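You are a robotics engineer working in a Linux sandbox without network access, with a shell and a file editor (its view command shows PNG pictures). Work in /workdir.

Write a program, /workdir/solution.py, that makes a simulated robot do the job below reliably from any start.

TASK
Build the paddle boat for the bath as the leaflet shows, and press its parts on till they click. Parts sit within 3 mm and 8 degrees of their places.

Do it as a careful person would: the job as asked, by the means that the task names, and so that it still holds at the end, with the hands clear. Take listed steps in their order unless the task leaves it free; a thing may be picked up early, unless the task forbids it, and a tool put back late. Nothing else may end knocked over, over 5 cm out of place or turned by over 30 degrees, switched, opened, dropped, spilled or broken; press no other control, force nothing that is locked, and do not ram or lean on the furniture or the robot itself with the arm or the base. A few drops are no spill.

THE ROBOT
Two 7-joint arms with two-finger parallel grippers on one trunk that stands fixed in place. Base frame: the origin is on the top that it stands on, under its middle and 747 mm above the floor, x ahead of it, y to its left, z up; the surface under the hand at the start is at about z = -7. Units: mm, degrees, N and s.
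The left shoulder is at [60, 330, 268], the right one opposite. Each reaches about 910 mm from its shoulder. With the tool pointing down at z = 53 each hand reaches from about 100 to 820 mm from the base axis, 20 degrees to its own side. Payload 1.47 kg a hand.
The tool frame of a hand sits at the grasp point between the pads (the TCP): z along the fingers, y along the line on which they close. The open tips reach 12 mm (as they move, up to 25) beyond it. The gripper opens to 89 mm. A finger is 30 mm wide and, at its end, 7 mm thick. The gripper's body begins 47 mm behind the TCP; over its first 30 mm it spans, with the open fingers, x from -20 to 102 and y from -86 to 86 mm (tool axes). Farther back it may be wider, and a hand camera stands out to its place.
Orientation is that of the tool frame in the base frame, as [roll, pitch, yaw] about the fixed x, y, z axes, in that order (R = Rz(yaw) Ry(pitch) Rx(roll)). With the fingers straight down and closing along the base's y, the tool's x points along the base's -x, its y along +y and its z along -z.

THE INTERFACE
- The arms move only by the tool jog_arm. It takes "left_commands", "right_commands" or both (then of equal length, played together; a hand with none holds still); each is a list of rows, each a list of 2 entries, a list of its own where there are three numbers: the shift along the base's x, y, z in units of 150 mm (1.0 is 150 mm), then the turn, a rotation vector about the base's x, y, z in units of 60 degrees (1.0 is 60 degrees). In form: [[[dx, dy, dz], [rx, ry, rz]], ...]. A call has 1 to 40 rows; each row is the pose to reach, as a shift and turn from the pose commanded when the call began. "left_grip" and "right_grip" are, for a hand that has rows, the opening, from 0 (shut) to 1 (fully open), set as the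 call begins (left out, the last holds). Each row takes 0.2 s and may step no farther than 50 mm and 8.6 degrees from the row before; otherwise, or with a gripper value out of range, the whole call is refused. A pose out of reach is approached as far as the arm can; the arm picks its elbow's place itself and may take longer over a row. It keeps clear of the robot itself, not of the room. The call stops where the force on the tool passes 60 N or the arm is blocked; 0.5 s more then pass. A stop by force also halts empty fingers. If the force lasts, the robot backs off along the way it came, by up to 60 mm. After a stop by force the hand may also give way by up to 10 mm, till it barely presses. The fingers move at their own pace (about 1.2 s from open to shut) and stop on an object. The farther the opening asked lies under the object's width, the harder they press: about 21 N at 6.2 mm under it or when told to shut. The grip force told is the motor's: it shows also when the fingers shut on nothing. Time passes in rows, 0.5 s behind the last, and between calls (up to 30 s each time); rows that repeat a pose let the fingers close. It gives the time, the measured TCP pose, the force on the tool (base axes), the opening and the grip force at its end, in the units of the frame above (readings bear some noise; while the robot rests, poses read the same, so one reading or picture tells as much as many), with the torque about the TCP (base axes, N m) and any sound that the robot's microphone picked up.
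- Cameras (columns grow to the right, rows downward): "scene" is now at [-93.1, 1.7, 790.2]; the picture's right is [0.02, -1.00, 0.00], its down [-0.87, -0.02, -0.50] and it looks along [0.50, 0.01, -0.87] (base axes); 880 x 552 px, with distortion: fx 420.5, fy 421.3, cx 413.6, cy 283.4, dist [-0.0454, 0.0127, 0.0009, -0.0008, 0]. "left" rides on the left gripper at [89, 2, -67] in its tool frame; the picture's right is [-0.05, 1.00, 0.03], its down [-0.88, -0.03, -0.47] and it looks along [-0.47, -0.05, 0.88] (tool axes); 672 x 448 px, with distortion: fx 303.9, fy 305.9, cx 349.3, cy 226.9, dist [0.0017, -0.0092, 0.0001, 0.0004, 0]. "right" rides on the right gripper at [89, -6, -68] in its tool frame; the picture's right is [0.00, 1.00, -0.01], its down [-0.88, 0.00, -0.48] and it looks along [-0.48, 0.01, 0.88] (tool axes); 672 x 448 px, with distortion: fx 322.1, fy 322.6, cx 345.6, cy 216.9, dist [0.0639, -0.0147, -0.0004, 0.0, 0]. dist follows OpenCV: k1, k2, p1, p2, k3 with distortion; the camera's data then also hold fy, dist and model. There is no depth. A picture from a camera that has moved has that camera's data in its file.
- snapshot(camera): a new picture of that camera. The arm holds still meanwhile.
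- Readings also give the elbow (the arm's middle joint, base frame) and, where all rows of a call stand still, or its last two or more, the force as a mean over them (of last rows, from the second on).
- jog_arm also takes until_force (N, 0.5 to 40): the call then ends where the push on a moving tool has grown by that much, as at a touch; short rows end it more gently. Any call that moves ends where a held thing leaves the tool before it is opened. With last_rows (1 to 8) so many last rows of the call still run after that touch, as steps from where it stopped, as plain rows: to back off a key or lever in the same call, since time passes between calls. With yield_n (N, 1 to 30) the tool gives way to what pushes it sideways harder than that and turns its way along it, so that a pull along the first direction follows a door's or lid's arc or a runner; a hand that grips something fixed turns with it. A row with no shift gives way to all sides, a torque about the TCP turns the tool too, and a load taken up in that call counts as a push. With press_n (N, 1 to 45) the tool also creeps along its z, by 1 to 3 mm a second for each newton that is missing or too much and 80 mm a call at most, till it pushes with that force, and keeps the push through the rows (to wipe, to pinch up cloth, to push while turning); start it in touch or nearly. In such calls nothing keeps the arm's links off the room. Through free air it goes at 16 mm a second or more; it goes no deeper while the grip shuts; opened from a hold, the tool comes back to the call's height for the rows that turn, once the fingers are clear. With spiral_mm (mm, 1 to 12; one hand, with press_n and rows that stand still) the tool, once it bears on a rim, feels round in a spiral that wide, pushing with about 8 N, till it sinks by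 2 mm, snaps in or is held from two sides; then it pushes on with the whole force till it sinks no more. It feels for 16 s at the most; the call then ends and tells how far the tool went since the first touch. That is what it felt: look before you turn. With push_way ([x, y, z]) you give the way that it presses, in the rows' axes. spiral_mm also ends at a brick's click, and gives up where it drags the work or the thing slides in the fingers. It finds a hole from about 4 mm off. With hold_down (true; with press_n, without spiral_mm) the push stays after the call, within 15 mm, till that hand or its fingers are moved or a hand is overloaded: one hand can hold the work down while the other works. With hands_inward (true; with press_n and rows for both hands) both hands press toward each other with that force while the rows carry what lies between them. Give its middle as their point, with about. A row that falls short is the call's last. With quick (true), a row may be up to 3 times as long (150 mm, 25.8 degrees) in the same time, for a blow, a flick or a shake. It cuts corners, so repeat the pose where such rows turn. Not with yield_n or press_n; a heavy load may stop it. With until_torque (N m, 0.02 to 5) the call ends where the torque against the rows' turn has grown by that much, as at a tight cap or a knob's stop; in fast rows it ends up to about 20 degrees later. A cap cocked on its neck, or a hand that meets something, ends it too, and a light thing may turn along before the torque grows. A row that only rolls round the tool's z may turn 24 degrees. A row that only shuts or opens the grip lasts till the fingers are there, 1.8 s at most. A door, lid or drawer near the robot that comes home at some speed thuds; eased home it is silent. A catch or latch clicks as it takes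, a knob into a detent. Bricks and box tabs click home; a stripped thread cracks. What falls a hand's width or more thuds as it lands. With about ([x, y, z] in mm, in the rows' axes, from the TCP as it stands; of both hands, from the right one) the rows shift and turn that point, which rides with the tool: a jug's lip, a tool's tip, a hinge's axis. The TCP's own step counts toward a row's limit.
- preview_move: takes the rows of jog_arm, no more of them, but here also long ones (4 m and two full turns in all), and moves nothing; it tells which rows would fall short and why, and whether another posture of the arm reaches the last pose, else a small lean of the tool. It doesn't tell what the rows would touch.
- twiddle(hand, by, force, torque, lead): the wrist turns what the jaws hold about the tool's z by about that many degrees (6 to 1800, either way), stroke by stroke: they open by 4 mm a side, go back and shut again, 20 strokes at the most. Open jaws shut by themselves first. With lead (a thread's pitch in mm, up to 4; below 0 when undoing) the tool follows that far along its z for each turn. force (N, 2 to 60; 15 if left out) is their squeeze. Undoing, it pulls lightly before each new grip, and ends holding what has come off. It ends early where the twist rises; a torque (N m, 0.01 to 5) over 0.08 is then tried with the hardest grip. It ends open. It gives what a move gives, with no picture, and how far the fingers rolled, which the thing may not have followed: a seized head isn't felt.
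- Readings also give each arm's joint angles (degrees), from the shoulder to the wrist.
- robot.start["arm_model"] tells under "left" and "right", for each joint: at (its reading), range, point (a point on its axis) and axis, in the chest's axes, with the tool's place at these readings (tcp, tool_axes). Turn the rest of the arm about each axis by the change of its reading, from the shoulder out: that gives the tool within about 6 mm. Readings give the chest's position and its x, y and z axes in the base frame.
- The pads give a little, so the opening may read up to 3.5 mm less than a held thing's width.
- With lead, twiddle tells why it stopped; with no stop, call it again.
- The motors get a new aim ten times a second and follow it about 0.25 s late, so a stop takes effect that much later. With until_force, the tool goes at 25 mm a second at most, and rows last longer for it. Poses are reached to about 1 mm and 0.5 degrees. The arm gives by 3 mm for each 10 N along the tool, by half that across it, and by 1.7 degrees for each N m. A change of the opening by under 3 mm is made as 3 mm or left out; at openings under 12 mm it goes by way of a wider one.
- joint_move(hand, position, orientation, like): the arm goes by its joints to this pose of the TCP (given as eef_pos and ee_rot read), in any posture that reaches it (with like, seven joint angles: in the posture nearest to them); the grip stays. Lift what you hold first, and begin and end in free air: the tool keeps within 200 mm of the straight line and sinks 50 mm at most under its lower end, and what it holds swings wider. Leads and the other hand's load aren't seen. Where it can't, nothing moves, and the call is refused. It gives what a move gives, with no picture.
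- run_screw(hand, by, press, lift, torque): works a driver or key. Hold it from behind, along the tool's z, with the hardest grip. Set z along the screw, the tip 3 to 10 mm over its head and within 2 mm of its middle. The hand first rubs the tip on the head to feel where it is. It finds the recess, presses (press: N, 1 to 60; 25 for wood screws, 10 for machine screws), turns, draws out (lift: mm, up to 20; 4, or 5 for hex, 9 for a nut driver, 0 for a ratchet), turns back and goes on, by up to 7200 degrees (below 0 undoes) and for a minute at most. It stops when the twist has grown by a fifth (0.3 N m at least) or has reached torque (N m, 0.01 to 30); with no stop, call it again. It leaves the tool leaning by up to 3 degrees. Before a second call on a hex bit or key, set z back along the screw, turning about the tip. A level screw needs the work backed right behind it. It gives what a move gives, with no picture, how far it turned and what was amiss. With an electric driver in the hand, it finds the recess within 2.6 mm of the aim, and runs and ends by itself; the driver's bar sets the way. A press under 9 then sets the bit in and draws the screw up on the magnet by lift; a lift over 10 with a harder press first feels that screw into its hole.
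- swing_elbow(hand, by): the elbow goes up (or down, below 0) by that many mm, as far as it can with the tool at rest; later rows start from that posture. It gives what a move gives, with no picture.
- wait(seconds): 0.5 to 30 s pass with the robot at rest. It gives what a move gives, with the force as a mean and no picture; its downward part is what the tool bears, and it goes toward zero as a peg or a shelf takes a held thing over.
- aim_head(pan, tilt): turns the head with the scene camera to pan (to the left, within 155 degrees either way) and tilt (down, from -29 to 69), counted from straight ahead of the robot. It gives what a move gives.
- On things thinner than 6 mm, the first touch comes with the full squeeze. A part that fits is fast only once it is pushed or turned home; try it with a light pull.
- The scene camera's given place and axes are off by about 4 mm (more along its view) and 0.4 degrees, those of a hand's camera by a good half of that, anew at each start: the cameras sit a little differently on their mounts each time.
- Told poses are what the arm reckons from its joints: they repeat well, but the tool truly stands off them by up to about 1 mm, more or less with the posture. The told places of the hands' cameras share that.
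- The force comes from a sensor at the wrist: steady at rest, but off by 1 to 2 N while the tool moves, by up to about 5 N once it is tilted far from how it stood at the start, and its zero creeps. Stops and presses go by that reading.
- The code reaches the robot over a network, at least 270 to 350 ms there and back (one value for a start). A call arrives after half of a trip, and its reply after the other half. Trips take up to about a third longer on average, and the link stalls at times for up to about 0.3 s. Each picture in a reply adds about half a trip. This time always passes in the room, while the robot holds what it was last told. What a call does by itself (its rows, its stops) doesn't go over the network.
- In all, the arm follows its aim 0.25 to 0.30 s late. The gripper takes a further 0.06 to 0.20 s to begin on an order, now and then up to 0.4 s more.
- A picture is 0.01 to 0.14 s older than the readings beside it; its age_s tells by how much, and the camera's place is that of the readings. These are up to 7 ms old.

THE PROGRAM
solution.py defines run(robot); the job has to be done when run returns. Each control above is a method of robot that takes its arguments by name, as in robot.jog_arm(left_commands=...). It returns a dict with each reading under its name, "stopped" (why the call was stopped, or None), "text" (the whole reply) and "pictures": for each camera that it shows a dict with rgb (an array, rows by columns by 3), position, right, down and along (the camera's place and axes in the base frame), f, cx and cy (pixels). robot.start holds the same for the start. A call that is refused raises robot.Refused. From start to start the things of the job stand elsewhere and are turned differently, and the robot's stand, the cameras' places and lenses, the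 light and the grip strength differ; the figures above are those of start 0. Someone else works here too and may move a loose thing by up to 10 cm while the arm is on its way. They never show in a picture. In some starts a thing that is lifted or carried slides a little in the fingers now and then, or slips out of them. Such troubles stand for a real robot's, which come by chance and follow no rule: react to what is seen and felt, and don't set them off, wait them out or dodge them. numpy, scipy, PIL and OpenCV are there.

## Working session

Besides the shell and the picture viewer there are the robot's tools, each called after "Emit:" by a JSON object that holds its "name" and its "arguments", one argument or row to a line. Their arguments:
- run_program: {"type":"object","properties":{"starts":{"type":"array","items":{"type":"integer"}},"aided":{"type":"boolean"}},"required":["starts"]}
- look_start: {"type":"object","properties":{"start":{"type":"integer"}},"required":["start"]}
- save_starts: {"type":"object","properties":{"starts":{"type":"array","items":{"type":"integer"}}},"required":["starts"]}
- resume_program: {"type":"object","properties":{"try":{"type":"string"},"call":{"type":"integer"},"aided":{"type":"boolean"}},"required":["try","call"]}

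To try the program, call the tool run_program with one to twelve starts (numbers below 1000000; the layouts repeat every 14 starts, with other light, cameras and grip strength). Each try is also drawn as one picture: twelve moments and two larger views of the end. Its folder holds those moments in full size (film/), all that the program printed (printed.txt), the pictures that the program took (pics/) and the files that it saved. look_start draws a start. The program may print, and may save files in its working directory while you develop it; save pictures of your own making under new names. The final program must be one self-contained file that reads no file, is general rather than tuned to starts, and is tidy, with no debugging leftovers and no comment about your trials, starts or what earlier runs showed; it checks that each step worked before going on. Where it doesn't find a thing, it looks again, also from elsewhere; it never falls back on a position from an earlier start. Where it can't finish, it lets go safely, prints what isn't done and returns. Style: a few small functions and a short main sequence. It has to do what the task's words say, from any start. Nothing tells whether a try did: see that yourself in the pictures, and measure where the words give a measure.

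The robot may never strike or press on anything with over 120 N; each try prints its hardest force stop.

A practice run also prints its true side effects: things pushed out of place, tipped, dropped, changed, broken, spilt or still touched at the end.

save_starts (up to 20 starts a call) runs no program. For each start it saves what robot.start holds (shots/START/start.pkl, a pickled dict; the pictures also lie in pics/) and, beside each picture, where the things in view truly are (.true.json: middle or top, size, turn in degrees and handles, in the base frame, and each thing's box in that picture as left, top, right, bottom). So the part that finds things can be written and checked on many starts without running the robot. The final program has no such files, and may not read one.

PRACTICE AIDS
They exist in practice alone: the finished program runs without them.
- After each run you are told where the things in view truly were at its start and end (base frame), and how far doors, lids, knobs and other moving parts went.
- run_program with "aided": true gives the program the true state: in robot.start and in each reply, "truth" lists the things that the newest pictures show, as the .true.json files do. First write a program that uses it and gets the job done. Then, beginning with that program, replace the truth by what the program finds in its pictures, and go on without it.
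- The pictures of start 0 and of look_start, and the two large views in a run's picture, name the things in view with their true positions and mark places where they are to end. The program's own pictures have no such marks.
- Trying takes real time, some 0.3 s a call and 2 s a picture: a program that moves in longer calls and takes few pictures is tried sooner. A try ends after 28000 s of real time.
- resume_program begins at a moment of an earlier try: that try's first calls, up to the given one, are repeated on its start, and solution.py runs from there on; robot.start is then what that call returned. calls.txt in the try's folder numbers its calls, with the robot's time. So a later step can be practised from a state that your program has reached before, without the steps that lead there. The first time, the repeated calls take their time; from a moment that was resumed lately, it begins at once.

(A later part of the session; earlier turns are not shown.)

```bash
cd /workdir && cp -r src src_037 && cat src/a_geometry.py src/b_shapes.py src/c_parts.py src/d_views.py
```

```text
"""Builds the paddle boat: finds each part by its shape, stands it up if need be, and presses it on.

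Lengths are in mm. A pose is a 4x4 matrix. A part's origin is under its middle, with z up as it is
fitted and x toward the bow.
"""
import copy
import functools
import itertools
from collections import namedtuple
from contextlib import contextmanager, nullcontext, suppress

import cv2
import numpy as np
from scipy import ndimage
from scipy.optimize import least_squares
from scipy.sparse.csgraph import dijkstra
from scipy.spatial import ConvexHull, cKDTree
from scipy.spatial.distance import cdist
from scipy.spatial.transform import Rotation

HANDS = ("left", "right")
UP = np.array([0.0, 0.0, 1.0])
inverse, norm = np.linalg.inv, np.linalg.norm


class Failed(Exception):
    """A step did not work."""


# ---------------------------------------------------------------- poses

def unit(v):
    v = np.asarray(v, float)
    return v / np.maximum(norm(v, axis=-1, keepdims=True), 1e-9)


def pose(place=(0, 0, 0), turn=(0, 0, 0)):
    """The pose at a place, turned by a rotation vector in degrees."""
    out = np.eye(4)
    out[:3, :3] = cv2.Rodrigues(np.radians(np.asarray(turn, float)))[0]
    out[:3, 3] = place
    return out


def yawed(angle):
    return pose(turn=(0, 0, angle))


def apply(at, points):
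    return np.asarray(points, float) @ at[:3, :3].T + at[:3, 3]


def between(a, b):
    """The shift and the turn that lead from pose a to pose b."""
    turn = Rotation.from_matrix(b[:3, :3] @ a[:3, :3].T).as_rotvec(degrees=True)
    return b[:3, 3] - a[:3, 3], turn


def apart(a, b):
    return tuple(norm(v) for v in between(a, b))


def lean(at):
    """Degrees between a pose's z and the vertical."""
    return np.degrees(np.arccos(np.clip(at[..., 2, 2], -1, 1)))


def levelled(at):
    return pose(at[:3, 3]) @ yawed(np.degrees(np.arctan2(at[1, 0], at[0, 0])))


def grid(*axes):
    return np.stack(np.meshgrid(*axes, indexing="ij"), -1).reshape(-1, len(axes)).astype(float)


def ball_gap(a, b):
    """The distance between two sets of balls (x, y, z, radius)."""
    return (cdist(a[:, :3], b[:, :3]) - a[:, 3:] - b[:, 3]).min()


def draw_by_weight(weights, count):
    """So many indices, spread evenly by weight."""
    return np.searchsorted(np.cumsum(weights), (np.arange(count) + 0.5) / count * np.sum(weights))


# ---------------------------------------------------------------- shapes

BLUE, RED, ORANGE, YELLOW, GREEN, WHITE, GREY, BLACK, BOARD, ANY = range(10)


def loft(core, out, profile, colour):
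    """A solid as a stack of rings; each step of the profile is (offset, z) or (offset, z, colour).

    A profile that ends where it began is a hoop; any other gets flat ends.
    """
    rings = [np.c_[core + out * step[0], np.full(len(out), step[1])] for step in profile]
    colours = [step[2] if len(step) > 2 else colour for step in profile]
    if profile[0] == profile[-1]:
        return np.array(rings), colours[1:]
    ends = [np.broadcast_to(ring.mean(0), ring.shape) for ring in (rings[0], rings[-1])]
    return np.array([ends[0], *rings, ends[1]]), colours + colours[-1:]


def circle(degrees):
    return np.c_[np.cos(np.radians(degrees)), np.sin(np.radians(degrees))]


def lathe(profile, colour, x=0, y=0):
    return loft(np.array([x, y]), circle(np.arange(0, 360, 12)), profile, colour)


def block(length, width, profile, colour, corner=1.0, x=0, y=0):
    signs = np.repeat([[1, 1], [-1, 1], [-1, -1], [1, -1]], 3, 0)
    out = circle(np.add.outer([0, 90, 180, 270], [0, 45, 90]).ravel())
    core = signs * [length / 2 - corner, width / 2 - corner] + out * corner + [x, y]
    return loft(core, signs, profile, colour)


def peg(size, low, high, chamfer=1.0):
    return [(size, low), (size, high - chamfer), (size - chamfer, high)]


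def socket(size, depth):
    return [(size, depth, ANY), (size, 0, ANY)]


def arc(radius, z, across, up, degrees):
    return [(round(radius + across * c, 3), round(z + up * s, 3)) for c, s in circle(degrees)]


def moved(solid, place=(0, 0, 0), turn=(0, 0, 0)):
    return apply(pose(place, turn), solid[0]), solid[1]


class Shape:
    """The faces of some solids, with points spread over their edges and their skin."""

    def __init__(self, solids, scale=1.0):
        faces, edges = zip(*(self.mesh(rings * scale, colours) for rings, colours in solids))
        self.faces, self.normals, colours = (np.concatenate(v) for v in zip(*faces))
        start, run, sides, marked = (np.concatenate(v) for v in zip(*edges))
        corners = self.faces.reshape(-1, 3)
        self.middle = (corners.min(0) + corners.max(0)) / 2
        self.radius = norm(corners - self.middle, axis=1).max()
        firm = np.concatenate([solid[0].reshape(-1, 3) for solid in solids if solid is not BEAK])
        self.corners = np.unique((firm * scale).round(2), axis=0)
        length = norm(run, axis=1)
        count = np.ceil(length / np.clip(self.radius / 20, 1, 2.5)).astype(int)
        i = np.repeat(np.arange(len(count)), count)
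        share = (np.arange(len(i)) - (np.cumsum(count) - count)[i] + 0.5) / count[i]
        self.edge, self.edge_run = start[i] + run[i] * share[:, None], unit(run[i])
        self.edge_sides, self.edge_marked, self.edge_length = sides[i], marked[i], length[i] / count[i]
        self.edge_sharp = (sides[i, 0] * sides[i, 1]).sum(1) < 0.75
        self.spread_skin(colours)
        self.planes = ConvexHull(self.corners).equations

    def holds(self, points, margin=0):
        """Which points lie within the shape's convex hull."""
        return (points @ self.planes[:, :3].T + self.planes[:, 3]).max(1) < margin

    @staticmethod
    def mesh(rings, colours):
        ahead = np.roll(rings, -1, 1)
        normals = unit(np.cross(ahead[1:] - rings[:-1], rings[1:] - ahead[:-1]))
        tint = np.repeat(np.array(colours)[:, None], rings.shape[1], 1)
        faces = np.concatenate([np.stack([rings[:-1], ahead[:-1], ahead[1:]], 2),
                                np.stack([rings[:-1], ahead[1:], rings[1:]], 2)]).reshape(-1, 3, 3)
        real = norm(np.cross(faces[:, 1] - faces[:, 0], faces[:, 2] - faces[:, 0]), axis=1) > 1e-3
        own = np.r_[normals, normals].reshape(-1, 3)
        neighbour = np.r_[np.roll(normals, 1, 0), np.roll(normals, 1, 1)].reshape(-1, 3)
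        start = np.r_[rings[:-1], rings[:-1]].reshape(-1, 3)
        run = np.r_[ahead[:-1], rings[1:]].reshape(-1, 3) - start
        marked = np.r_[tint != np.roll(tint, 1, 0), np.zeros(tint.shape, bool)].ravel()
        return ((faces[real], own[real], np.r_[tint, tint].ravel()[real]),
                (start, run, np.stack([own, neighbour], 1), marked))

    def spread_skin(self, colours):
        sides = self.faces[:, 1:] - self.faces[:, :1]
        area = np.cumsum(norm(np.cross(sides[:, 0], sides[:, 1]), axis=1) / 2)
        i = np.searchsorted(area, np.arange(0, area[-1], 0.5))
        mix = np.random.default_rng(0).dirichlet([1, 1, 1], len(i))
        self.dust = np.einsum("nk,nkj->nj", mix, self.faces[i])
        some = slice(None, None, min(len(i) // 300, 50))
        self.skin, self.skin_normals, self.skin_colours = self.dust[some], self.normals[i[some]], colours[i[some]]


# ---------------------------------------------------------------- the kit, at its nominal size

def hull_solids():
    half = [(-75.2, 40), (60, 40), (95, 30), (118, 14.2)]
    deck = np.array([(x, -y) for x, y in half] + [(126.2, 0)] + half[::-1])
    sides = [(-7.6, 0, RED), (0, 18, RED), (0, 35.2), (-0.5, 36)]
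    hatch = [(0, z) for z in (36, 40.4, 41.2, 41.2, 39.7, 18)]
    rings, colours = loft(deck, (deck - [4, 0]) / [79, 40], sides + hatch, BLUE)
    limits = np.array([(39, 22.7), (39, 22.7), (38.2, 21.9), (26.3, 14.3)] + [(24.8, 12.8)] * 3)[:, None]
    rings[5:, :, :2] = np.clip(rings[5:, :, :2], -limits, limits)
    studs = [lathe(peg(4.4, 36, 44), BLUE, x, y) for x, y in ((-61.4, 22.1), (-61.4, -22.1), (66.1, 0), (103.3, 0))]
    arms = [block(54.3, 10.7, peg(0, 18.8, 29.9, 0.6), BLUE, 0.7, -99.15, y) for y in (-33.6, 33.6)]
    prongs = [block(5.3, 9, peg(0, 29.9, 46), BLUE, 1, x, y) for x in (-119.9, -105.3) for y in (-33.6, 33.6)]
    return [(rings, colours), *studs, *arms, *prongs]


def wheel_solids():
    rims = [lathe([(22, a), (27.8, a), (27.8, a + 2.6), (22, a + 2.6), (22, a)], YELLOW) for a in (-22, 19.4)]
    paddles = [moved(block(53.2, 2.6, [(0, -20.4), (0, 20.4)], YELLOW, 0.2), turn=(0, 0, a)) for a in (0, 60, 120)]
    return [moved(s, (0, 0, 27.8), (90, 0, 0)) for s in (*rims, *paddles, lathe([(4.1, -39), (4.1, 39)], WHITE))]


def porthole(radius, x, z, width):
    return moved(lathe([(radius, -width / 2 - 0.1), (radius, width / 2 + 0.1)], ANY), (x, 0, z), (90, 0, 0))


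def pennant():
    corners = np.array([(-6, 4.3), (-6, 22.6), (-30.5, 13.9)])
    return moved(loft(corners, 0 * corners, [(0, -0.8), (0, 0.8)], GREEN), turn=(90, 0, 0))


BEAK = lathe(arc(0, 28.9, 5.4, 2.2, np.arange(-75, 76, 30)), ORANGE, 9.7)
SOLIDS = {
    "hull": hull_solids(),
    "cabin": [block(86, 53, socket(-3.5, 14) + peg(0, 0, 32), WHITE, 5), lathe(peg(6.9, 32, 40), WHITE, -21),
              block(26, 30, peg(0, 32, 39), WHITE, 2, 22), *(porthole(5, x, 18.6, 53) for x in (-27, -9, 9, 27))],
    "wheel": wheel_solids(),
    "wheelhouse": [block(34, 38, socket(-3.5, 7) + peg(0, 0, 26), GREEN, 3.6),
                   block(26, 30, peg(0, 26, 32), GREEN, 2), porthole(7.2, 0, 15.5, 38)],
    "roof": [block(40, 46, socket(-6.5, 7) + [(0, 0), (0, 12), (-2.5, 14)], RED, 3)],
    "ballast": [block(48.6, 24.7, [(-1, 0)] + peg(0, 1, 31), GREY, 1.8)],
    "ring": [lathe(arc(17.2, 5.9, 4.5, 5.9, np.arange(0, 361, 20)), ORANGE)],
    "duck": [lathe(socket(4.8, 9) + [(12.5, 0), (12.5, 19), (11, 22.4)], YELLOW),
             lathe(arc(0, 30.9, 10.6, 10.6, np.arange(-60, 61, 20)), YELLOW), lathe(peg(7.5, 38.4, 44), BLUE),
             BEAK, *(lathe(arc(0, 33.9, 1.4, 1.4, np.arange(-75, 76, 30)), BLACK, 8.6, y) for y in (-5.1, 5.1))],
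    "stack": [lathe(socket(7.4, 8) + peg(12.1, 0, 40, 0.7) + peg(7.1, 40, 47), YELLOW)],
    "mast": [lathe(socket(5, 9) + peg(10.5, 0, 15.6) + [(6.1, 15.6), (6.1, 69.3)] + peg(4.1, 69.3, 80), WHITE)],
    "vent": [lathe(socket(5.2, 9) + [(8.5, 0), (8.5, 23.7)], WHITE),
             lathe([(8.5, 23.7), (11.2, 25.7), (11.2, 29.7), (8.7, 32.5), (3.8, 34)], ORANGE)],
    "crown": [lathe(socket(7.5, 8) + [(14.4, 0), (14.4, 14.3), (10.1, 15), (1, 15, GREY)], BLACK)],
    "flag": [lathe(socket(4.8, 9) + peg(7.9, 0, 24, 0.7), GREEN), pennant()],
    "clip": [block(27, 16, socket(-3, 8) + peg(0, 0, 15, 0.7), RED, 1.5)],
}


def faces(way, width, half, low, high, aside=0, cost=0):
    """A hold on two sides, with the jaws closing at some angle about z, or at any if that is None."""
    points = grid(np.linspace(-half, half, 9), np.linspace(low, high, 9))
    return Hold(way, pose((0, aside, 0)), width, points, cost)


def ends(length, radius, askew=0):
    """A hold on the top and the bottom, square or so many degrees askew."""
    return Hold(90, pose(UP * length / 2, (90 + askew, 0, 0)), length + abs(askew) * radius / 40,
                radius * circle(np.arange(0, 360, 10)), 2 * abs(askew))


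def axle_end(side, angle):
    """A hold on one end of the wheel's axle, with the jaws closing at some angle about it."""
    return Hold(0, pose((32 * side, 0, 27.8), (angle, 0, 0)), 8.2, grid(range(-4, 5), [0]), cost=100, slope=1)


# A hold: its angle about z, a frame along whose y the jaws close, the width between them, the points
# (x, z) that a pad can touch, a cost if it is a makeshift, and how steeply the jaws may close.
Hold = namedtuple("Hold", "way frame width points cost slope", defaults=[0, 0.45])
# A kind of part: the degrees about z after which it looks the same (0: round), each (tilt, roll) in
# which it usually rests, those that it takes only after a fall, and its holds.
Kind = namedtuple("Kind", "turn rests rare holds")
UPRIGHT, TIPPED = [(0, 0)], [(180, 0), (90, 0), (90, 90)]
KINDS = {
    "hull": Kind(360, UPRIGHT, [], [faces(90, 27.2, 8, 22, 35, aside) for aside in (-26.4, 26.4)]),
    "cabin": Kind(360, UPRIGHT, TIPPED + [(90, 180), (90, 270)], [faces(90, 53, 14, 8, 31)]),
    "wheel": Kind(180, [(tilt, 0) for tilt in (-15, 0, 15, 30)], [(54, 90)],
                  [Hold(90, pose(), 44, 26.5 * circle(np.arange(0, 360, 10)) + [0, 27.8]),
                   *(axle_end(side, angle) for side in (-1, 1) for angle in range(0, 180, 10))]),
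    "wheelhouse": Kind(180, UPRIGHT, TIPPED, [faces(0, 34, 14, 3, 25), faces(90, 38, 13, 3, 25)]),
    "roof": Kind(180, UPRIGHT, TIPPED, [faces(0, 40, 14, 1, 12), faces(90, 46, 14, 1, 12)]),
    "ballast": Kind(180, UPRIGHT, TIPPED[1:], [faces(90, 24.6, 14, 14, 30), faces(0, 48.7, 10, 14, 30)]),
    "ring": Kind(0, UPRIGHT, [], [faces(None, 42.5, 0, 4, 8)]),
    "duck": Kind(360, [(98, roll) for roll in range(0, 360, 45)] + UPRIGHT, [],
                 [faces(None, 24.8, 0, 1, 19), faces(None, 28.4, 0, 1, 19, cost=20), ends(44, 6)]),
    "stack": Kind(0, [(90, 0)] + UPRIGHT, [], [faces(None, 24, 0, 14, 39), ends(47, 6)]),
    "mast": Kind(0, [(94.7, 0)] + UPRIGHT, [],
                 [faces(None, 12.2, 0, 22, 42), faces(None, 12.2, 0, 42, 62), faces(None, 21, 0, 1, 14)]),
    "vent": Kind(0, [(83.5, 0)] + UPRIGHT, [(158, 0), (180, 0)],
                 [faces(None, 22.8, 0, 23.6, 28.2), ends(34, 4), faces(None, 17, 0, 3, 16)]),
    "crown": Kind(0, UPRIGHT, TIPPED[:2], [faces(None, 28.8, 0, 1, 14)]),
    "flag": Kind(360, [(90, 97), (90, 263)] + UPRIGHT, TIPPED[:1],
                 [faces(90, 15.8, 0, 2, 23), *(ends(24, 7, askew) for askew in (0, -14, 14))]),
    "clip": Kind(180, UPRIGHT, TIPPED, [faces(0, 27, 6.5, 1, 14), faces(90, 16, 12, 1, 14)]),
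}

# The leaflet's steps in their order: the part, its place on the hull, over how many mm it slides on,
# and, if it has no catch to click, how high over its place it is let go.
Step = namedtuple("Step", "name place travel drop", defaults=[0])
STEPS = [
    Step("ballast", (0, 0, 18), 23, 4),
    Step("cabin", (0, 0, 36), 13),
    Step("wheel", (-112.6, 0, 6.2), 16, 1),
    Step("clip", (-112.6, 33.6, 40), 6),
    Step("clip", (-112.6, -33.6, 40), 6),
    Step("vent", (-61.4, 22.1, 36), 8),
    Step("vent", (-61.4, -22.1, 36), 8),
    Step("stack", (-21, 0, 68), 8),
    Step("wheelhouse", (22, 0, 68), 7),
    Step("ring", (-21, 0, 68), 47, 3),
    Step("crown", (-21, 0, 108), 7),
    Step("roof", (22, 0, 94), 6),
    Step("duck", (66.1, 0, 36), 8),
    Step("mast", (103.3, 0, 36), 8),
    Step("flag", (103.3, 0, 105.3), 11),
]
FOREDECK = np.array([84.7, 0, 36])
BOARD_SIZE = np.array([670, 330, 7])
BOARD_TOP = Shape([block(*BOARD_SIZE[:2], [(0, -1), (0, 0)], BOARD)])
LEAFLET = Shape([moved(block(420, 297, [(0, -2), (0, 0)], ANY, y=148.5), turn=(60, 0, 0))])


# ---------------------------------------------------------------- pictures and edge fitting

class View:
    """An undistorted picture with its camera's pose and the things that may hide others in it."""

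    def __init__(self, picture):
        self.matrix = np.array([[picture["f"], 0, picture["cx"]],
                                [0, picture.get("fy", picture["f"]), picture["cy"]], [0, 0, 1.0]])
        self.size = np.array(picture["rgb"].shape[1::-1])
        maps = cv2.initUndistortRectifyMap(self.matrix, np.array(picture.get("dist", [0.0] * 5), float),
                                           None, self.matrix, tuple(self.size), cv2.CV_32F)
        self.rgb = cv2.remap(np.ascontiguousarray(picture["rgb"]), *maps, cv2.INTER_CUBIC,
                             borderMode=cv2.BORDER_REPLICATE)
        self.lab = cv2.GaussianBlur(cv2.cvtColor(np.float32(self.rgb) / 255, cv2.COLOR_RGB2Lab), (0, 0), 0.6)
        self.camera = pose(picture["position"])
        axes = np.c_[picture["right"], picture["down"], picture["along"]]
        self.camera[:3, :3] = Rotation.from_matrix(axes).as_matrix()
        self.open, self.fingers, self.robot = np.ones(self.rgb.shape[:2], bool), [], []
        self.colours = self.odd = self.edges = self.hand = self.tool = None

    @property
    def eye(self):
        return self.camera[:3, 3]

    def project(self, points):
        """Pixels and depths."""
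        local = (points - self.eye) @ self.camera[:3, :3] @ self.matrix.T
        depth = np.maximum(local[..., 2], 1.0)
        return local[..., :2] / depth[..., None], depth

    def read(self, image, pixels, *layer):
        at = np.clip(np.rint(pixels), 0, self.size - 1).astype(int)
        return image[(*layer, at[..., 1], at[..., 0])]

    def cover(self, bodies):
        """Leaves out the parts of the picture that some convex bodies hide."""
        self.open = np.ones(self.rgb.shape[:2], bool)
        for pixels, depth in map(self.project, bodies):
            if depth.min() > 10:
                cv2.fillConvexPoly(self.open.view(np.uint8), cv2.convexHull(np.int32(pixels)), 0)

    def shows(self, pixels):
        return ((pixels > 4) & (pixels < self.size - 5)).all(-1) & self.read(self.open, pixels)


def hidden(eye, points, things):
    """Which points lie behind one of the (shape, pose) pairs."""
    out = np.zeros(len(points), bool)
    for shape, at in things:
        origin = apply(inverse(at), eye)
        rays = apply(inverse(at), points) - origin
        near = norm(np.cross(unit(rays), shape.middle - origin), axis=1) < shape.radius
        rays = np.float32(rays[near] - 1.5 * unit(rays[near]))
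        faces = shape.faces - origin
        offset = (faces[:, 0] * shape.normals).sum(1)
        front = offset < -1e-6
        behind = rays @ np.float32(shape.normals[front] / offset[front, None]).T > 1
        for k in range(3):
            behind &= rays @ np.float32(unit(np.cross(faces[front, k], faces[front, k - 1]))).T > 0
        out[near] |= behind.any(1)
    return out


def outline(view, shape, at, others=(), most=4000, silhouette=False):
    """The edge points of a shape that show in a view, their normals in the picture, and their weights."""
    facing = np.einsum("nkj,nj->nk", shape.edge_sides, unit(apply(inverse(at), view.eye) - shape.edge))
    rim = facing[:, 0] * facing[:, 1] < 0
    i = np.flatnonzero(rim | ((facing.min(1) > 0.15) & (shape.edge_sharp | shape.edge_marked)))
    stride = 1 + len(i) // most
    i = i[::stride]
    bulge = unit(shape.edge_sides[i].sum(1))
    seen = view.shows(view.project(apply(at, shape.edge[i]))[0])
    probes = apply(at, shape.edge[i] + 0.2 * bulge)[seen]
    seen[seen] = ~hidden(view.eye, probes + silhouette * (probes - view.eye), [(shape, at), *others])
    i, bulge = i[seen], bulge[seen]
    pixels = view.project(apply(at, shape.edge[i]))[0]
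    run = view.project(apply(at, shape.edge[i] + shape.edge_run[i]))[0] - pixels
    outward = view.project(apply(at, shape.edge[i] + bulge))[0] - pixels
    across = run[:, ::-1] * [1, -1]
    normals = unit(np.where((rim & ~shape.edge_sharp)[i, None], outward, across))
    normals *= np.where((normals * outward).sum(1) < 0, -1, 1)[:, None]
    weights = stride * shape.edge_length[i] * np.abs((across * normals).sum(1))
    return shape.edge[i], normals, weights * np.where((rim | shape.edge_marked)[i], 1, 0.2)


def find_edges(view, pixels, normals, span):
    """For each pixel, how far along its normal the likeliest edge lies, and how clear it is (0 to 1)."""
    steps = np.arange(-span - 1, span + 1.01, 0.5)
    line = pixels[:, None] + steps[:, None] * normals[:, None]
    along = (normals[:, ::-1] * [1, -1])[:, None]
    strips = [cv2.remap(view.lab, np.float32(line + k * along), None, cv2.INTER_CUBIC,
                        borderMode=cv2.BORDER_REPLICATE) for k in (-1, 0, 1)]
    mean = sum(strips) / 3
    slope = norm(mean[:, 2:] - mean[:, :-2], axis=2)
    sideways = norm(strips[2] - strips[0], axis=2)[:, 2:-2] / 2
    before, here, after = slope[:, :-2], slope[:, 1:-1], slope[:, 2:]
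    clear = here ** 2 / (here ** 2 + 9) * ((here >= before) & (here > after) & (sideways < 0.6 * here))
    best = np.arange(len(line)), (clear * here ** 0.3 * np.exp(-(steps[2:-2] / span) ** 2)).argmax(1)
    bend = np.minimum(before[best] + after[best] - 2 * here[best], -1e-6)
    return steps[2:-2][best[1]] + np.clip((before[best] - after[best]) / bend / 4, -0.25, 0.25), clear[best]


def fit(views, shape, at, doubt, others=(), spans=(6, 4, 2.5, 2), frame=None, focus=None, silhouette=False):
    """Moves a shape till its edges lie on those of the views; gives its pose and the share that agree.

    doubt: how far it may be off, as shift (3), turn (3) and size (in percent) in the given frame.
    focus: a point of the shape around which the edges count most.
    """
    frame = pose(apply(at, shape.middle)) if frame is None else frame
    local, free = inverse(frame) @ at, np.flatnonzero(doubt)
    basis = np.eye(7)[free] * np.array(doubt, float)[free, None]

    def placed(x):
        v = x @ basis
        return frame @ pose(v[:3], v[3:6]) @ np.diag([1 + v[6] / 100] * 3 + [1]) @ local

    def misses(x):
        now = placed(x)
        return np.concatenate([(v.project(apply(now, p))[0] * n).sum(1) - aim for v, p, n, aim in pairs])

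    x = np.zeros(len(free))
    for span in spans:
        pairs, weights, clarity = [], [], []
        for view in views:
            points, normals, weight = outline(view, shape, placed(x), others, silhouette=silhouette)
            if len(points) > 8:
                pixels = view.project(apply(placed(x), points))[0]
                offset, clear = find_edges(view, pixels, normals, span)
                pairs.append((view, points, normals, (pixels * normals).sum(1) + offset))
                weights.append(weight if focus is None else weight / (1 + ((points - focus) ** 2).sum(1) / 900))
                clarity.append(clear)
        if not pairs:
            return at, 0.0
        weights, clarity = np.concatenate(weights), np.concatenate(clarity)
        for _ in range(4):
            miss = misses(x)
            slopes = np.array([(misses(x + d) - miss) / 1e-3 for d in np.eye(len(x)) * 1e-3])
            trust = 0.3 * weights * clarity / (1 + (miss / (0.35 * span)) ** 2) ** 2
            x = x - np.linalg.solve((slopes * trust) @ slopes.T + np.eye(len(x)), (slopes * trust) @ miss + x)
    return placed(x), np.average(clarity * np.exp(-misses(x) ** 2 / 1.5), weights=weights + 1e-9)
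```

```bash
cd /workdir && cat src/e_finding.py src/f_arm.py src/g_hand.py
```

```text
# ---------------------------------------------------------------- finding things

BOARD_TINT = np.array([0.92, 1.0, 0.95])
MAP_X, MAP_Y = np.arange(-40, 1080, 4), np.arange(-900, 900, 4)


def within(value, low, high, soft):
    return np.clip(np.minimum(value - low, high - value) / soft + 0.5, 0, 1)


def board_tint(views, middle):
    """The board's colour in one camera: the least red of the dull colours round a point on it."""
    points = middle + grid(range(-200, 201, 8), range(-200, 201, 8), [0])
    seen = [(view, view.project(points)[0]) for view in views]
    rgb = np.concatenate([view.read(cv2.blur(view.rgb, (5, 5)), at[view.shows(at)]) for view, at in seen]) + 1.0
    rgb = rgb[(rgb.min(1) > 0.65 * rgb.max(1)) & (rgb.min(1) > 45) & (rgb.max(1) < 245)]
    if len(rgb) < 300:
        return BOARD_TINT
    rgb = rgb[np.argsort(rgb[:, 0] / rgb[:, 1:].mean(1))[len(rgb) // 10:len(rgb) // 2]]
    return np.median(rgb / rgb[:, 1:2], axis=0)


def classify(view, tint):
    """Gives a view its maps of the kit's colours and of edges in eight directions."""
    rgb = np.float32((cv2.GaussianBlur(view.rgb, (0, 0), 0.8) + 1.0) / tint)
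    hue, sat, value = cv2.split(cv2.cvtColor(rgb * np.float32(BOARD_TINT), cv2.COLOR_RGB2HSV))
    hue = (hue + 60) % 360 - 60
    likeness = within(np.ptp(np.log(cv2.blur(rgb, (5, 5))), axis=2), -1, 0.2, 0.4) * (value > 35) * view.open
    board = within(likeness, 0.75, 2, 0.1)
    value /= np.median(value[board > 0.5]) if board.mean() > 0.05 else 0.7 * np.median(value)
    warm = (hue > 10) & (hue < 55) & (sat > 0.15)
    vivid = within(sat, 0.35, 2, 0.15)
    if warm.mean() > 0.08:
        vivid *= within(np.hypot((hue - np.median(hue[warm])) / 7, (sat - np.median(sat[warm])) / 0.13), 1, 99, 0.6)
    pale = within(sat, -1, 0.17, 0.08)
    view.colours = np.uint8(255 * np.array([
        within(hue, 197, 245, 10) * within(sat, 0.2, 2, 0.1), within(hue, -30, 19, 8) * within(sat, 0.3, 2, 0.15),
        within(hue, 11, 38, 6) * vivid, within(hue, 37, 68, 6) * vivid,
        within(hue, 80, 140, 10) * within(sat, 0.22, 2, 0.1),
        pale * np.maximum(within(value, 1.2, 9, 0.3), (0.6 - 0.25 * board) * (value > 0.55)),
        pale * np.maximum(within(value, 1.12, 1.9, 0.2), 0.7 - 0.3 * board),
        within(value, -1, 0.55, 0.3) * within(sat * value, -1, 0.12, 0.08), likeness * (value > 0.4) * (value < 1.5)]))
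    ground = cv2.resize(cv2.medianBlur(view.rgb[::4, ::4].copy(), 31), tuple(view.size))
    contrast = ((view.lab - cv2.cvtColor(np.float32(ground) / 255, cv2.COLOR_RGB2Lab)) ** 2) @ [1, 3, 3]
    view.odd = np.float16(contrast / (contrast + 400))
    across, down = (cv2.Sobel(view.lab, -1, *order, scale=1 / 8) for order in ((1, 0), (0, 1)))
    slopes = np.array([((np.float32(c) * across + np.float32(s) * down) ** 2).sum(2)
                       for c, s in circle(np.arange(8) * 22.5)])
    edges = np.uint8(255 * slopes / (slopes + 4 * np.roll(slopes, 4, 0) + 12))
    view.edges = np.array([cv2.dilate(layer, np.ones((3, 3))) for layer in edges])


def plan_view(views, images, z):
    """The mean of one image for each view, as seen from straight above the level z."""
    points, total, weight = grid(MAP_X, MAP_Y, [z]), 0, 1e-3
    for view, image in zip(views, images):
        pixels = view.project(points)[0]
        trust = view.shows(pixels) * (300 / norm(points - view.eye, axis=1)) ** 3
        total, weight = total + trust * view.read(image, pixels) / 255, weight + trust
    return (total / weight).reshape(len(MAP_X), -1)


def blobs(views, shape, z):
    """Places where a patch of a shape's colours stands out, by itself or against the ground, and how clearly."""
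    colours = np.flatnonzero(np.bincount(shape.skin_colours)[:BOARD] > 0.08 * len(shape.skin))
    size, masks = shape.radius / 4, [view.colours[colours].max(0) for view in views]
    odd = plan_view(views, [mask * (view.odd if size < 20 else 1) for view, mask in zip(views, masks)], z)
    peaks = np.array([ndimage.gaussian_filter(shown, size / 3) - ndimage.gaussian_filter(shown, size)
                      for shown in (ndimage.grey_closing(np.sqrt(odd), 6), plan_view(views, masks, z))])
    window = int(min(size, 7)) * 2 + 1
    k, i, j = np.nonzero((peaks == ndimage.maximum_filter(peaks, (1, window, window))) & (peaks > 0.04))
    return np.c_[MAP_X[i], MAP_Y[j], np.full(len(i), z)], peaks[k, i, j]


def spread_out(spots, costs, count, distance):
    """The indices of the cheapest few spots that lie some distance apart."""
    for _ in range(count):
        if np.isfinite(costs).any():
            yield (i := np.argmin(costs))
            costs = np.where(norm(spots - spots[i], axis=1) < distance, np.inf, costs)


def colour_share(view, shape, at, offsets, others=()):
    """For some offsets in the picture, how much of a shape's visible skin has its colour."""
    points = apply(at, shape.skin)
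    facing = (shape.skin_normals @ at[:3, :3].T * unit(view.eye - points)).sum(1)
    rarity = np.bincount(shape.skin_colours)[shape.skin_colours] ** -0.5
    i = draw_by_weight(facing * (facing > 0.3) * (shape.skin_colours != ANY) * rarity, 48)
    i = i[view.shows(view.project(points[i])[0]) & ~hidden(view.eye, points[i], [(shape, at), *others])]
    hits = view.read(view.colours, view.project(points[i])[0] + offsets[:, None], shape.skin_colours[i])
    return (hits.sum(1) / 255 + 0.5) / (len(i) + 1)


def edge_share(view, shape, at, offsets):
    """For some offsets in the picture, how much of a shape's outline lies near like edges."""
    points, normals, weights = outline(view, shape, at, most=90)
    way = np.rint(np.arctan2(normals[:, 1], normals[:, 0]) * 8 / np.pi).astype(int) % 8
    hits = view.read(view.edges, view.project(apply(at, points))[0] + offsets[:, None], way)
    return hits @ weights / (255 * weights.sum() + 1)


def resting(shape, turned, place):
    """The pose in which a shape, turned so, rests with its middle over a place."""
    corners, middle = apply(turned, shape.corners), apply(turned, shape.middle)
    return pose(place - np.array([*middle[:2], corners[:, 2].min()])) @ turned


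def guesses(views, part, rests, place, levels):
    """The likeliest few poses of a part that rests near a place, on one of some levels."""
    shape, found = part.shape, []
    steps = np.linspace(-1, 1, 17) * (8 + 0.45 * shape.radius)
    shifts = grid(steps, steps, np.subtract(levels, levels[0]))
    for tilt, roll in rests:
        turn = 360 if tilt % 180 and (roll or part.name != "wheel") else part.kind.turn
        for yaw in np.arange(0, turn or 1, np.clip(450 // shape.radius, 5, 15)):
            at = resting(shape, yawed(yaw) @ pose(turn=(0, tilt, 0)) @ yawed(roll), [*place[:2], levels[0]])
            middle, score = apply(at, shape.middle), 0
            for view in views:
                offsets = view.project(middle + shifts)[0] - view.project(middle)[0]
                score += edge_share(view, shape, at, offsets) * (0.3 + colour_share(view, shape, at, offsets))
            found.append((score.max(), pose(shifts[score.argmax()]) @ at))
    found.sort(key=lambda pair: -pair[0])
    distinct = []
    for score, at in found:
        if score > 0.8 * found[0][0] and len(distinct) < 4 and all(apart(at, other)[1] > 25 for other in distinct):
            distinct.append(at)
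    return distinct


# A match: the share of a shape's outline that some views bear out, that share weighed by how much
# outline there is, and the pose.
Match = namedtuple("Match", "share proof at")
NO_MATCH, SURE = Match(0, 0, None), 0.55


def best_match(matches, by="share"):
    return max(matches, key=lambda match: getattr(match, by), default=NO_MATCH)


def refine(views, shape, at, others, doubt=(4, 4, 2, 6, 6, 8, 0), favour=1.0, **options):
    """Fits a shape and tells how well its edges and colours agree."""
    at, share = fit(views, shape, at, doubt, others, **options)
    lengths = [outline(view, shape, at, others)[2].sum() for view in views]
    colours = [colour_share(view, shape, at, np.zeros((1, 2)), others)[0] for view in views]
    share *= np.interp(np.dot(colours, lengths) / max(sum(lengths), 60), [0.1, 0.5, 1], [0, 0.9, 1])
    return Match(share, favour * share * np.sqrt(sum(lengths)), at)


def best_views(views, point, radius, others, count=3):
    """The nearest views that show most of a disc round a point."""
    probes = point + 0.7 * radius * unit(grid([-1, 0, 1], [-1, 0, 1], [0]))
    shown = [np.mean(view.shows(view.project(probes)[0]) & ~hidden(view.eye, probes, others)) for view in views]
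    worth = [share ** 2 / norm(view.eye - point) for view, share in zip(views, shown)]
    return [views[i] for i in np.argsort(worth)[::-1] if shown[i] > 0.4][:count]


# ---------------------------------------------------------------- arm and gripper models

class Arm:
    """Kinematics of one arm, for many postures (in degrees) at once."""

    def __init__(self, model, chest):
        self.zero = np.array(model["at"], float)
        self.low, self.high = np.array(model["range"], float).T + [[5], [-5]]
        self.points = apply(chest, model["point"])
        self.axes = unit(model["axis"]) @ chest[:3, :3].T
        self.tool = pose(model["tcp"])
        self.tool[:3, :3] = Rotation.from_matrix(np.transpose(model["tool_axes"])).as_matrix()
        self.tool = chest @ self.tool
        self.shoulder = self.points[0]

    def forward(self, postures):
        """Tool poses, and the places and axes of the joints."""
        angles = np.radians(np.atleast_2d(postures) - self.zero)[..., None, None]
        turn, shift = np.tile(np.eye(3), (len(angles), 1, 1)), 0
        points, axes = [], []
        for k, (point, axis) in enumerate(zip(self.points, self.axes)):
            points.append(turn @ point + shift)
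            axes.append(turn @ axis)
            spin = np.cross(np.eye(3), axis)
            turn = turn @ (np.eye(3) + np.sin(angles[:, k]) * spin + (1 - np.cos(angles[:, k])) * (spin @ spin))
            shift = points[-1] - turn @ point
        tools = np.tile(np.eye(4), (len(angles), 1, 1))
        tools[:, :3, :3], tools[:, :3, 3] = turn, shift
        return tools @ self.tool, np.stack(points, 1), np.stack(axes, 1)

    def first_guess(self, tools, swivel):
        """Postures that face the given tool poses."""
        out = tools[:, :3, 3] - 200 * tools[:, :3, 2] - self.shoulder
        postures = np.tile([0.0, 15, swivel, 110, 0, 55, 0], (len(tools), 1))
        postures[:, 0] = np.degrees(np.arctan2(out[:, 1], out[:, 0])) * np.sign(self.axes[0, 2])
        now, _, axes = self.forward(postures)
        rest = Rotation.from_matrix(tools[:, :3, :3] @ now[:, :3, :3].transpose(0, 2, 1)).as_quat()
        postures[:, 6] = np.degrees(2 * np.arctan2((rest[:, :3] * axes[:, 6]).sum(1), rest[:, 3]))
        return postures

    def solve(self, tools, postures=None, swivel=0):
        """Postures for some tool poses, near given ones or with the elbow up, and by how much they miss."""
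        fresh = postures is None
        postures = self.first_guess(tools, swivel) if fresh else np.array(np.atleast_2d(postures), float)
        ease = np.array([1, 1, 0.15, 1, 1, 1, 1])
        for damping in np.geomspace(80, 4, 22 if fresh else 10):
            now, points, axes = self.forward(postures)
            twist = np.cross(now[:, :3, :3], tools[:, :3, :3], axis=1).sum(2) / 2
            miss = np.c_[tools[:, :3, 3] - now[:, :3, 3], 300 * twist]
            slopes = np.dstack([np.cross(axes, now[:, None, :3, 3] - points), 300 * axes]) * ease[:, None]
            pull = np.linalg.solve(slopes.transpose(0, 2, 1) @ slopes + damping ** 2 * np.eye(6), miss[..., None])
            postures += np.clip(np.degrees(slopes @ pull)[..., 0] * ease, -25, 25)
            if fresh:
                postures[:, 6] = (postures[:, 6] + 180) % 360 - 180
            postures[:, :6] = np.clip(postures, self.low, self.high)[:, :6]
        beyond = np.abs(postures - np.clip(postures, self.low, self.high)).max(1)
        return postures, norm(miss, axis=1) + 5 * beyond

    def balls(self, postures, width):
        """Balls (x, y, z, radius) that cover the arm: the column's four first, the gripper's seven last."""
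        tools, points, axes = self.forward(postures)
        shoulder, _, upper, elbow, wrist, _, flange = points.transpose(1, 0, 2)
        forearm = axes[:, 4] * ((wrist - elbow) * axes[:, 4]).sum(1, keepdims=True)
        knob = flange - axes[:, 6] * ((flange - wrist) * axes[:, 6]).sum(1, keepdims=True)
        balls = [(shoulder - k * UP, 64) for k in (240, 160, 80, 0)]
        balls += [(shoulder + k * axes[:, 1], 74) for k in (-55, 55)]
        balls += [(shoulder + k * (upper - shoulder), 70) for k in (0.3, 0.55, 0.8)]
        balls += [(elbow + k * axes[:, 3], 60) for k in (-50, 50)]
        balls += [(wrist - k * forearm, 56) for k in (0.8, 0.6, 0.4, 0.2)]
        balls += [(wrist, 68), (knob, 52), ((knob + flange) / 2, 50), (flange, 48)]
        gripper = [(0, 0, -120, 70), (0, 0, -60, 65), (85, 0, -80, 50)]
        gripper += [(0, side * width / 2, z, 35 - z) for z in (-20, 10) for side in (-1, 1)]
        balls += [(tools[:, :3] @ [x, y, z, 1], radius) for x, y, z, radius in gripper]
        return np.stack([np.c_[at, np.full(len(at), radius)] for at, radius in balls], 1)

    def drawn_back(self, tools):
        """Tool poses drawn back so that fingers which are under a part or at the robot's feet can go straight up."""
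        place = np.abs(tools[..., :2, 3])
        at_foot = (norm(place - np.abs(self.shoulder[:2]), axis=-1) < 145) | (norm(place, axis=-1) < 105)
        out = tools.copy()
        out[..., 3] -= tools[..., 2] * np.maximum(16 * np.abs(tools[..., 2, 1]), 45 * at_foot)[..., None]
        return out

    def strain(self, postures):
        """A cost that grows toward the joints' limits, behind the post, a stretched elbow and a straight wrist."""
        slack = np.minimum(postures - self.low, self.high - postures)
        inward, elbow, wrist = postures[:, [0, 3, 5]].T
        return (20 * np.exp(-np.maximum(slack, 0) / 6).sum(1) + 0.03 * np.abs(postures[:, [2, 4]]).sum(1)
                + 0.1 * np.maximum(inward - 100, 0) ** 2 + 0.02 * np.maximum(50 - elbow, 0) ** 2
                + 15 * np.exp(-(wrist / 12) ** 2))


def fingertip(width):
    """How far the fingers reach beyond the TCP at some opening."""
    return np.sqrt(55 ** 2 - (width / 2 - 9) ** 2) - 30


def hand_boxes(width, opening):
    """Boxes (lower and upper corners) round the half y > 0 of a hand whose jaws move between two widths."""
    inner, outer, tip = width / 2, opening / 2, fingertip(min(max(18, width), opening))
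    return np.array([[(-15.5, inner, tip - 18), (15.5, outer + 7.5, tip)],
                     [(-15.5, inner, tip - 36), (15.5, outer + 11, tip - 18)],
                     [(-15.5, inner, tip - 50), (15.5, outer + 22, tip - 36)],
                     [(-18, inner, -77), (18, outer + 42, tip - 50)],
                     [(-22, 0, -77), (22, 52, -47)],
                     [(-43, 0, -160), (43, 57, -77)],
                     [(-59, 0, -160), (-43, 30, -98)],
                     [(0, 0, -112), (108, 30, -52)]])


def box_corners(boxes):
    """The corners of some boxes and of their mirror images."""
    corners = boxes[:, :1] + grid([0, 1], [0, 1], [0, 1]) * (boxes[:, 1:] - boxes[:, :1])
    return np.r_[corners, corners * [1, -1, 1]]


def box_points(boxes):
    """Points all over some boxes and their mirror images, closer together on small ones."""
    points = []
    for low, high in boxes:
        counts = np.ceil((high - low) / np.clip((high - low).max() / 6, 4, 12)).astype(int) + 1
        shares = grid(*(np.linspace(0, 1, count) for count in counts))
        points.append(low + shares[(shares[:, 0] % 1 == 0) | (shares[:, 2] == 1)] * (high - low))
    return np.concatenate(points + [half * [1, -1, 1] for half in points])


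def finger_plate(width, tip, corner, near, far):
    plate = block(width, tip + 40, [(0, -abs(far - near) / 2), (0, abs(far - near) / 2)], BLACK, corner, y=tip / 2 - 20)
    return moved(plate, (0.3, (near + far) / 2, -1.8), (90, 0, 0))


FULL_OPENING, PAD_GIVE = 88.8, 0.6
ARM_GIVE = 0.6  # mm for each newton
OPEN_FINGERS = Shape([finger_plate(width, tip, corner, side * near, side * far) for side in (-1, 1)
                      for width, tip, corner, near, far in
                      ((29, 12.3, 2.4, 44.4, 46.1), (30.7, 13, 2.2, 46.1, 51.6), (30.7, -3.9, 0.3, 51.6, 52.3))])


# ---------------------------------------------------------------- the robot

class Hand:
    """One arm with its gripper and camera. The readings are shared with the other hand."""

    def __init__(self, robot, name, readings):
        self.robot, self.name, self.readings = robot, name, readings
        chest = pose(readings["chest position"])
        chest[:3, :3] = np.transpose(readings["chest axes"])
        self.arm = Arm(readings["arm_model"][name], chest)
        self.told_mount = self.mount = inverse(self.tool) @ View(readings["pictures"][name]).camera
        self.tint, self.clicked = BOARD_TINT, False
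        self.other = self.held = self.grasp = None

    def read(self, what):
        return np.array(self.readings[f"{self.name}_{what}"], float)

    @property
    def tool(self):
        return pose(self.read("eef_pos"), Rotation.from_euler("xyz", self.read("ee_rot"), True).as_rotvec(True))

    @property
    def posture(self):
        return self.read("joint angles")

    @property
    def width(self):
        return float(self.read("gripper_width"))

    @property
    def force(self):
        return self.read("wrist_force")

    def call(self, control, **arguments):
        try:
            reply = getattr(self.robot, control)(**arguments)
        except self.robot.Refused as refusal:
            raise Failed(str(refusal)) from refusal
        self.readings.update(reply)
        for sound in str(reply.get("heard")).split(", "):
            self.clicked = {"snap": True, "pop": False}.get(sound, self.clicked)
        return reply["stopped"]

    def jog(self, shift=(0, 0, 0), turn=(0, 0, 0), step=25, opening=None, **options):
        """A straight move from the commanded pose, by so many mm a row."""
        count = int(np.clip(np.ceil(max(norm(shift) / step, norm(turn) / 6)), 1, 40))
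        whole = np.array([np.divide(shift, 150), np.divide(turn, 60)])
        options[f"{self.name}_commands"] = [(whole * (k + 1) / count).tolist() for k in range(count)]
        if opening is not None:
            options[f"{self.name}_grip"] = float(np.clip(opening / FULL_OPENING, 0, 1))
        return self.call("jog_arm", **options)

    def glide(self, target, **options):
        return self.jog(*between(self.tool, target), **options)

    def swing(self, posture):
        """A move by the joints or, if that is refused, along the same way in straight pieces."""
        tools = self.arm.forward(np.linspace(self.posture, posture, 7)[1:])[0]
        angles = Rotation.from_matrix(tools[-1, :3, :3]).as_euler("xyz", True)
        try:
            stopped = self.call("joint_move", hand=self.name, position=tools[-1, :3, 3].tolist(),
                                orientation=angles.tolist(), like=posture.tolist())
        except Failed:
            stopped = any(self.glide(tool) or max(apart(self.tool, tool)) > 15 for tool in tools)
        if stopped:
            raise Failed(f"the {self.name} arm is held up")

    def picture(self):
        view = View(self.robot.snapshot(camera=self.name)["pictures"][self.name])
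        view.hand, view.tool = self, view.camera @ inverse(self.told_mount)
        own, other = (hand_boxes(hand.width, hand.width) + [[-1], [1]] for hand in (self, self.other))
        balls = np.r_[self.arm.balls(self.posture, 0)[0, :9], self.other.arm.balls(self.other.posture, 0)[0, :-7]]
        view.fingers = apply(view.tool, box_corners(own[:3]))
        view.robot = [*view.fingers, *apply(self.other.tool, box_corners(other)),
                      *(ball[:3] + ball[3] * unit(grid(*[[-1, 0, 1]] * 3)) for ball in balls)]
        return self.develop(view)

    def develop(self, view):
        """Applies what is known of the camera to one of its views, and leaves the robot out of it."""
        view.camera = view.tool @ self.mount
        view.cover(view.robot)
        classify(view, self.tint)
        return view

    def calibrate(self, views):
        """Learns where the camera really sits from the open fingers, which stay sharp in a blend of views."""
        blend = copy.copy(views[0])
        blend.camera, blend.lab = self.told_mount, np.mean([view.lab for view in views], axis=0)
        blend.cover([grid([-18, 18], [-70, 70], [-42, -24])])
        fits = [fit([blend], OPEN_FINGERS, pose(shift), (4, 4, 4, 0, 0, 0, 0), spans=(12, 8, 5, 3, 2, 2),
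                    silhouette=True) for shift in grid([-3, 3], [-4, 0, 4], [-3, 3])]
        at, share = max(fits, key=lambda pair: pair[1])
        if share > 0.5:
            self.mount = inverse(at) @ self.told_mount
```

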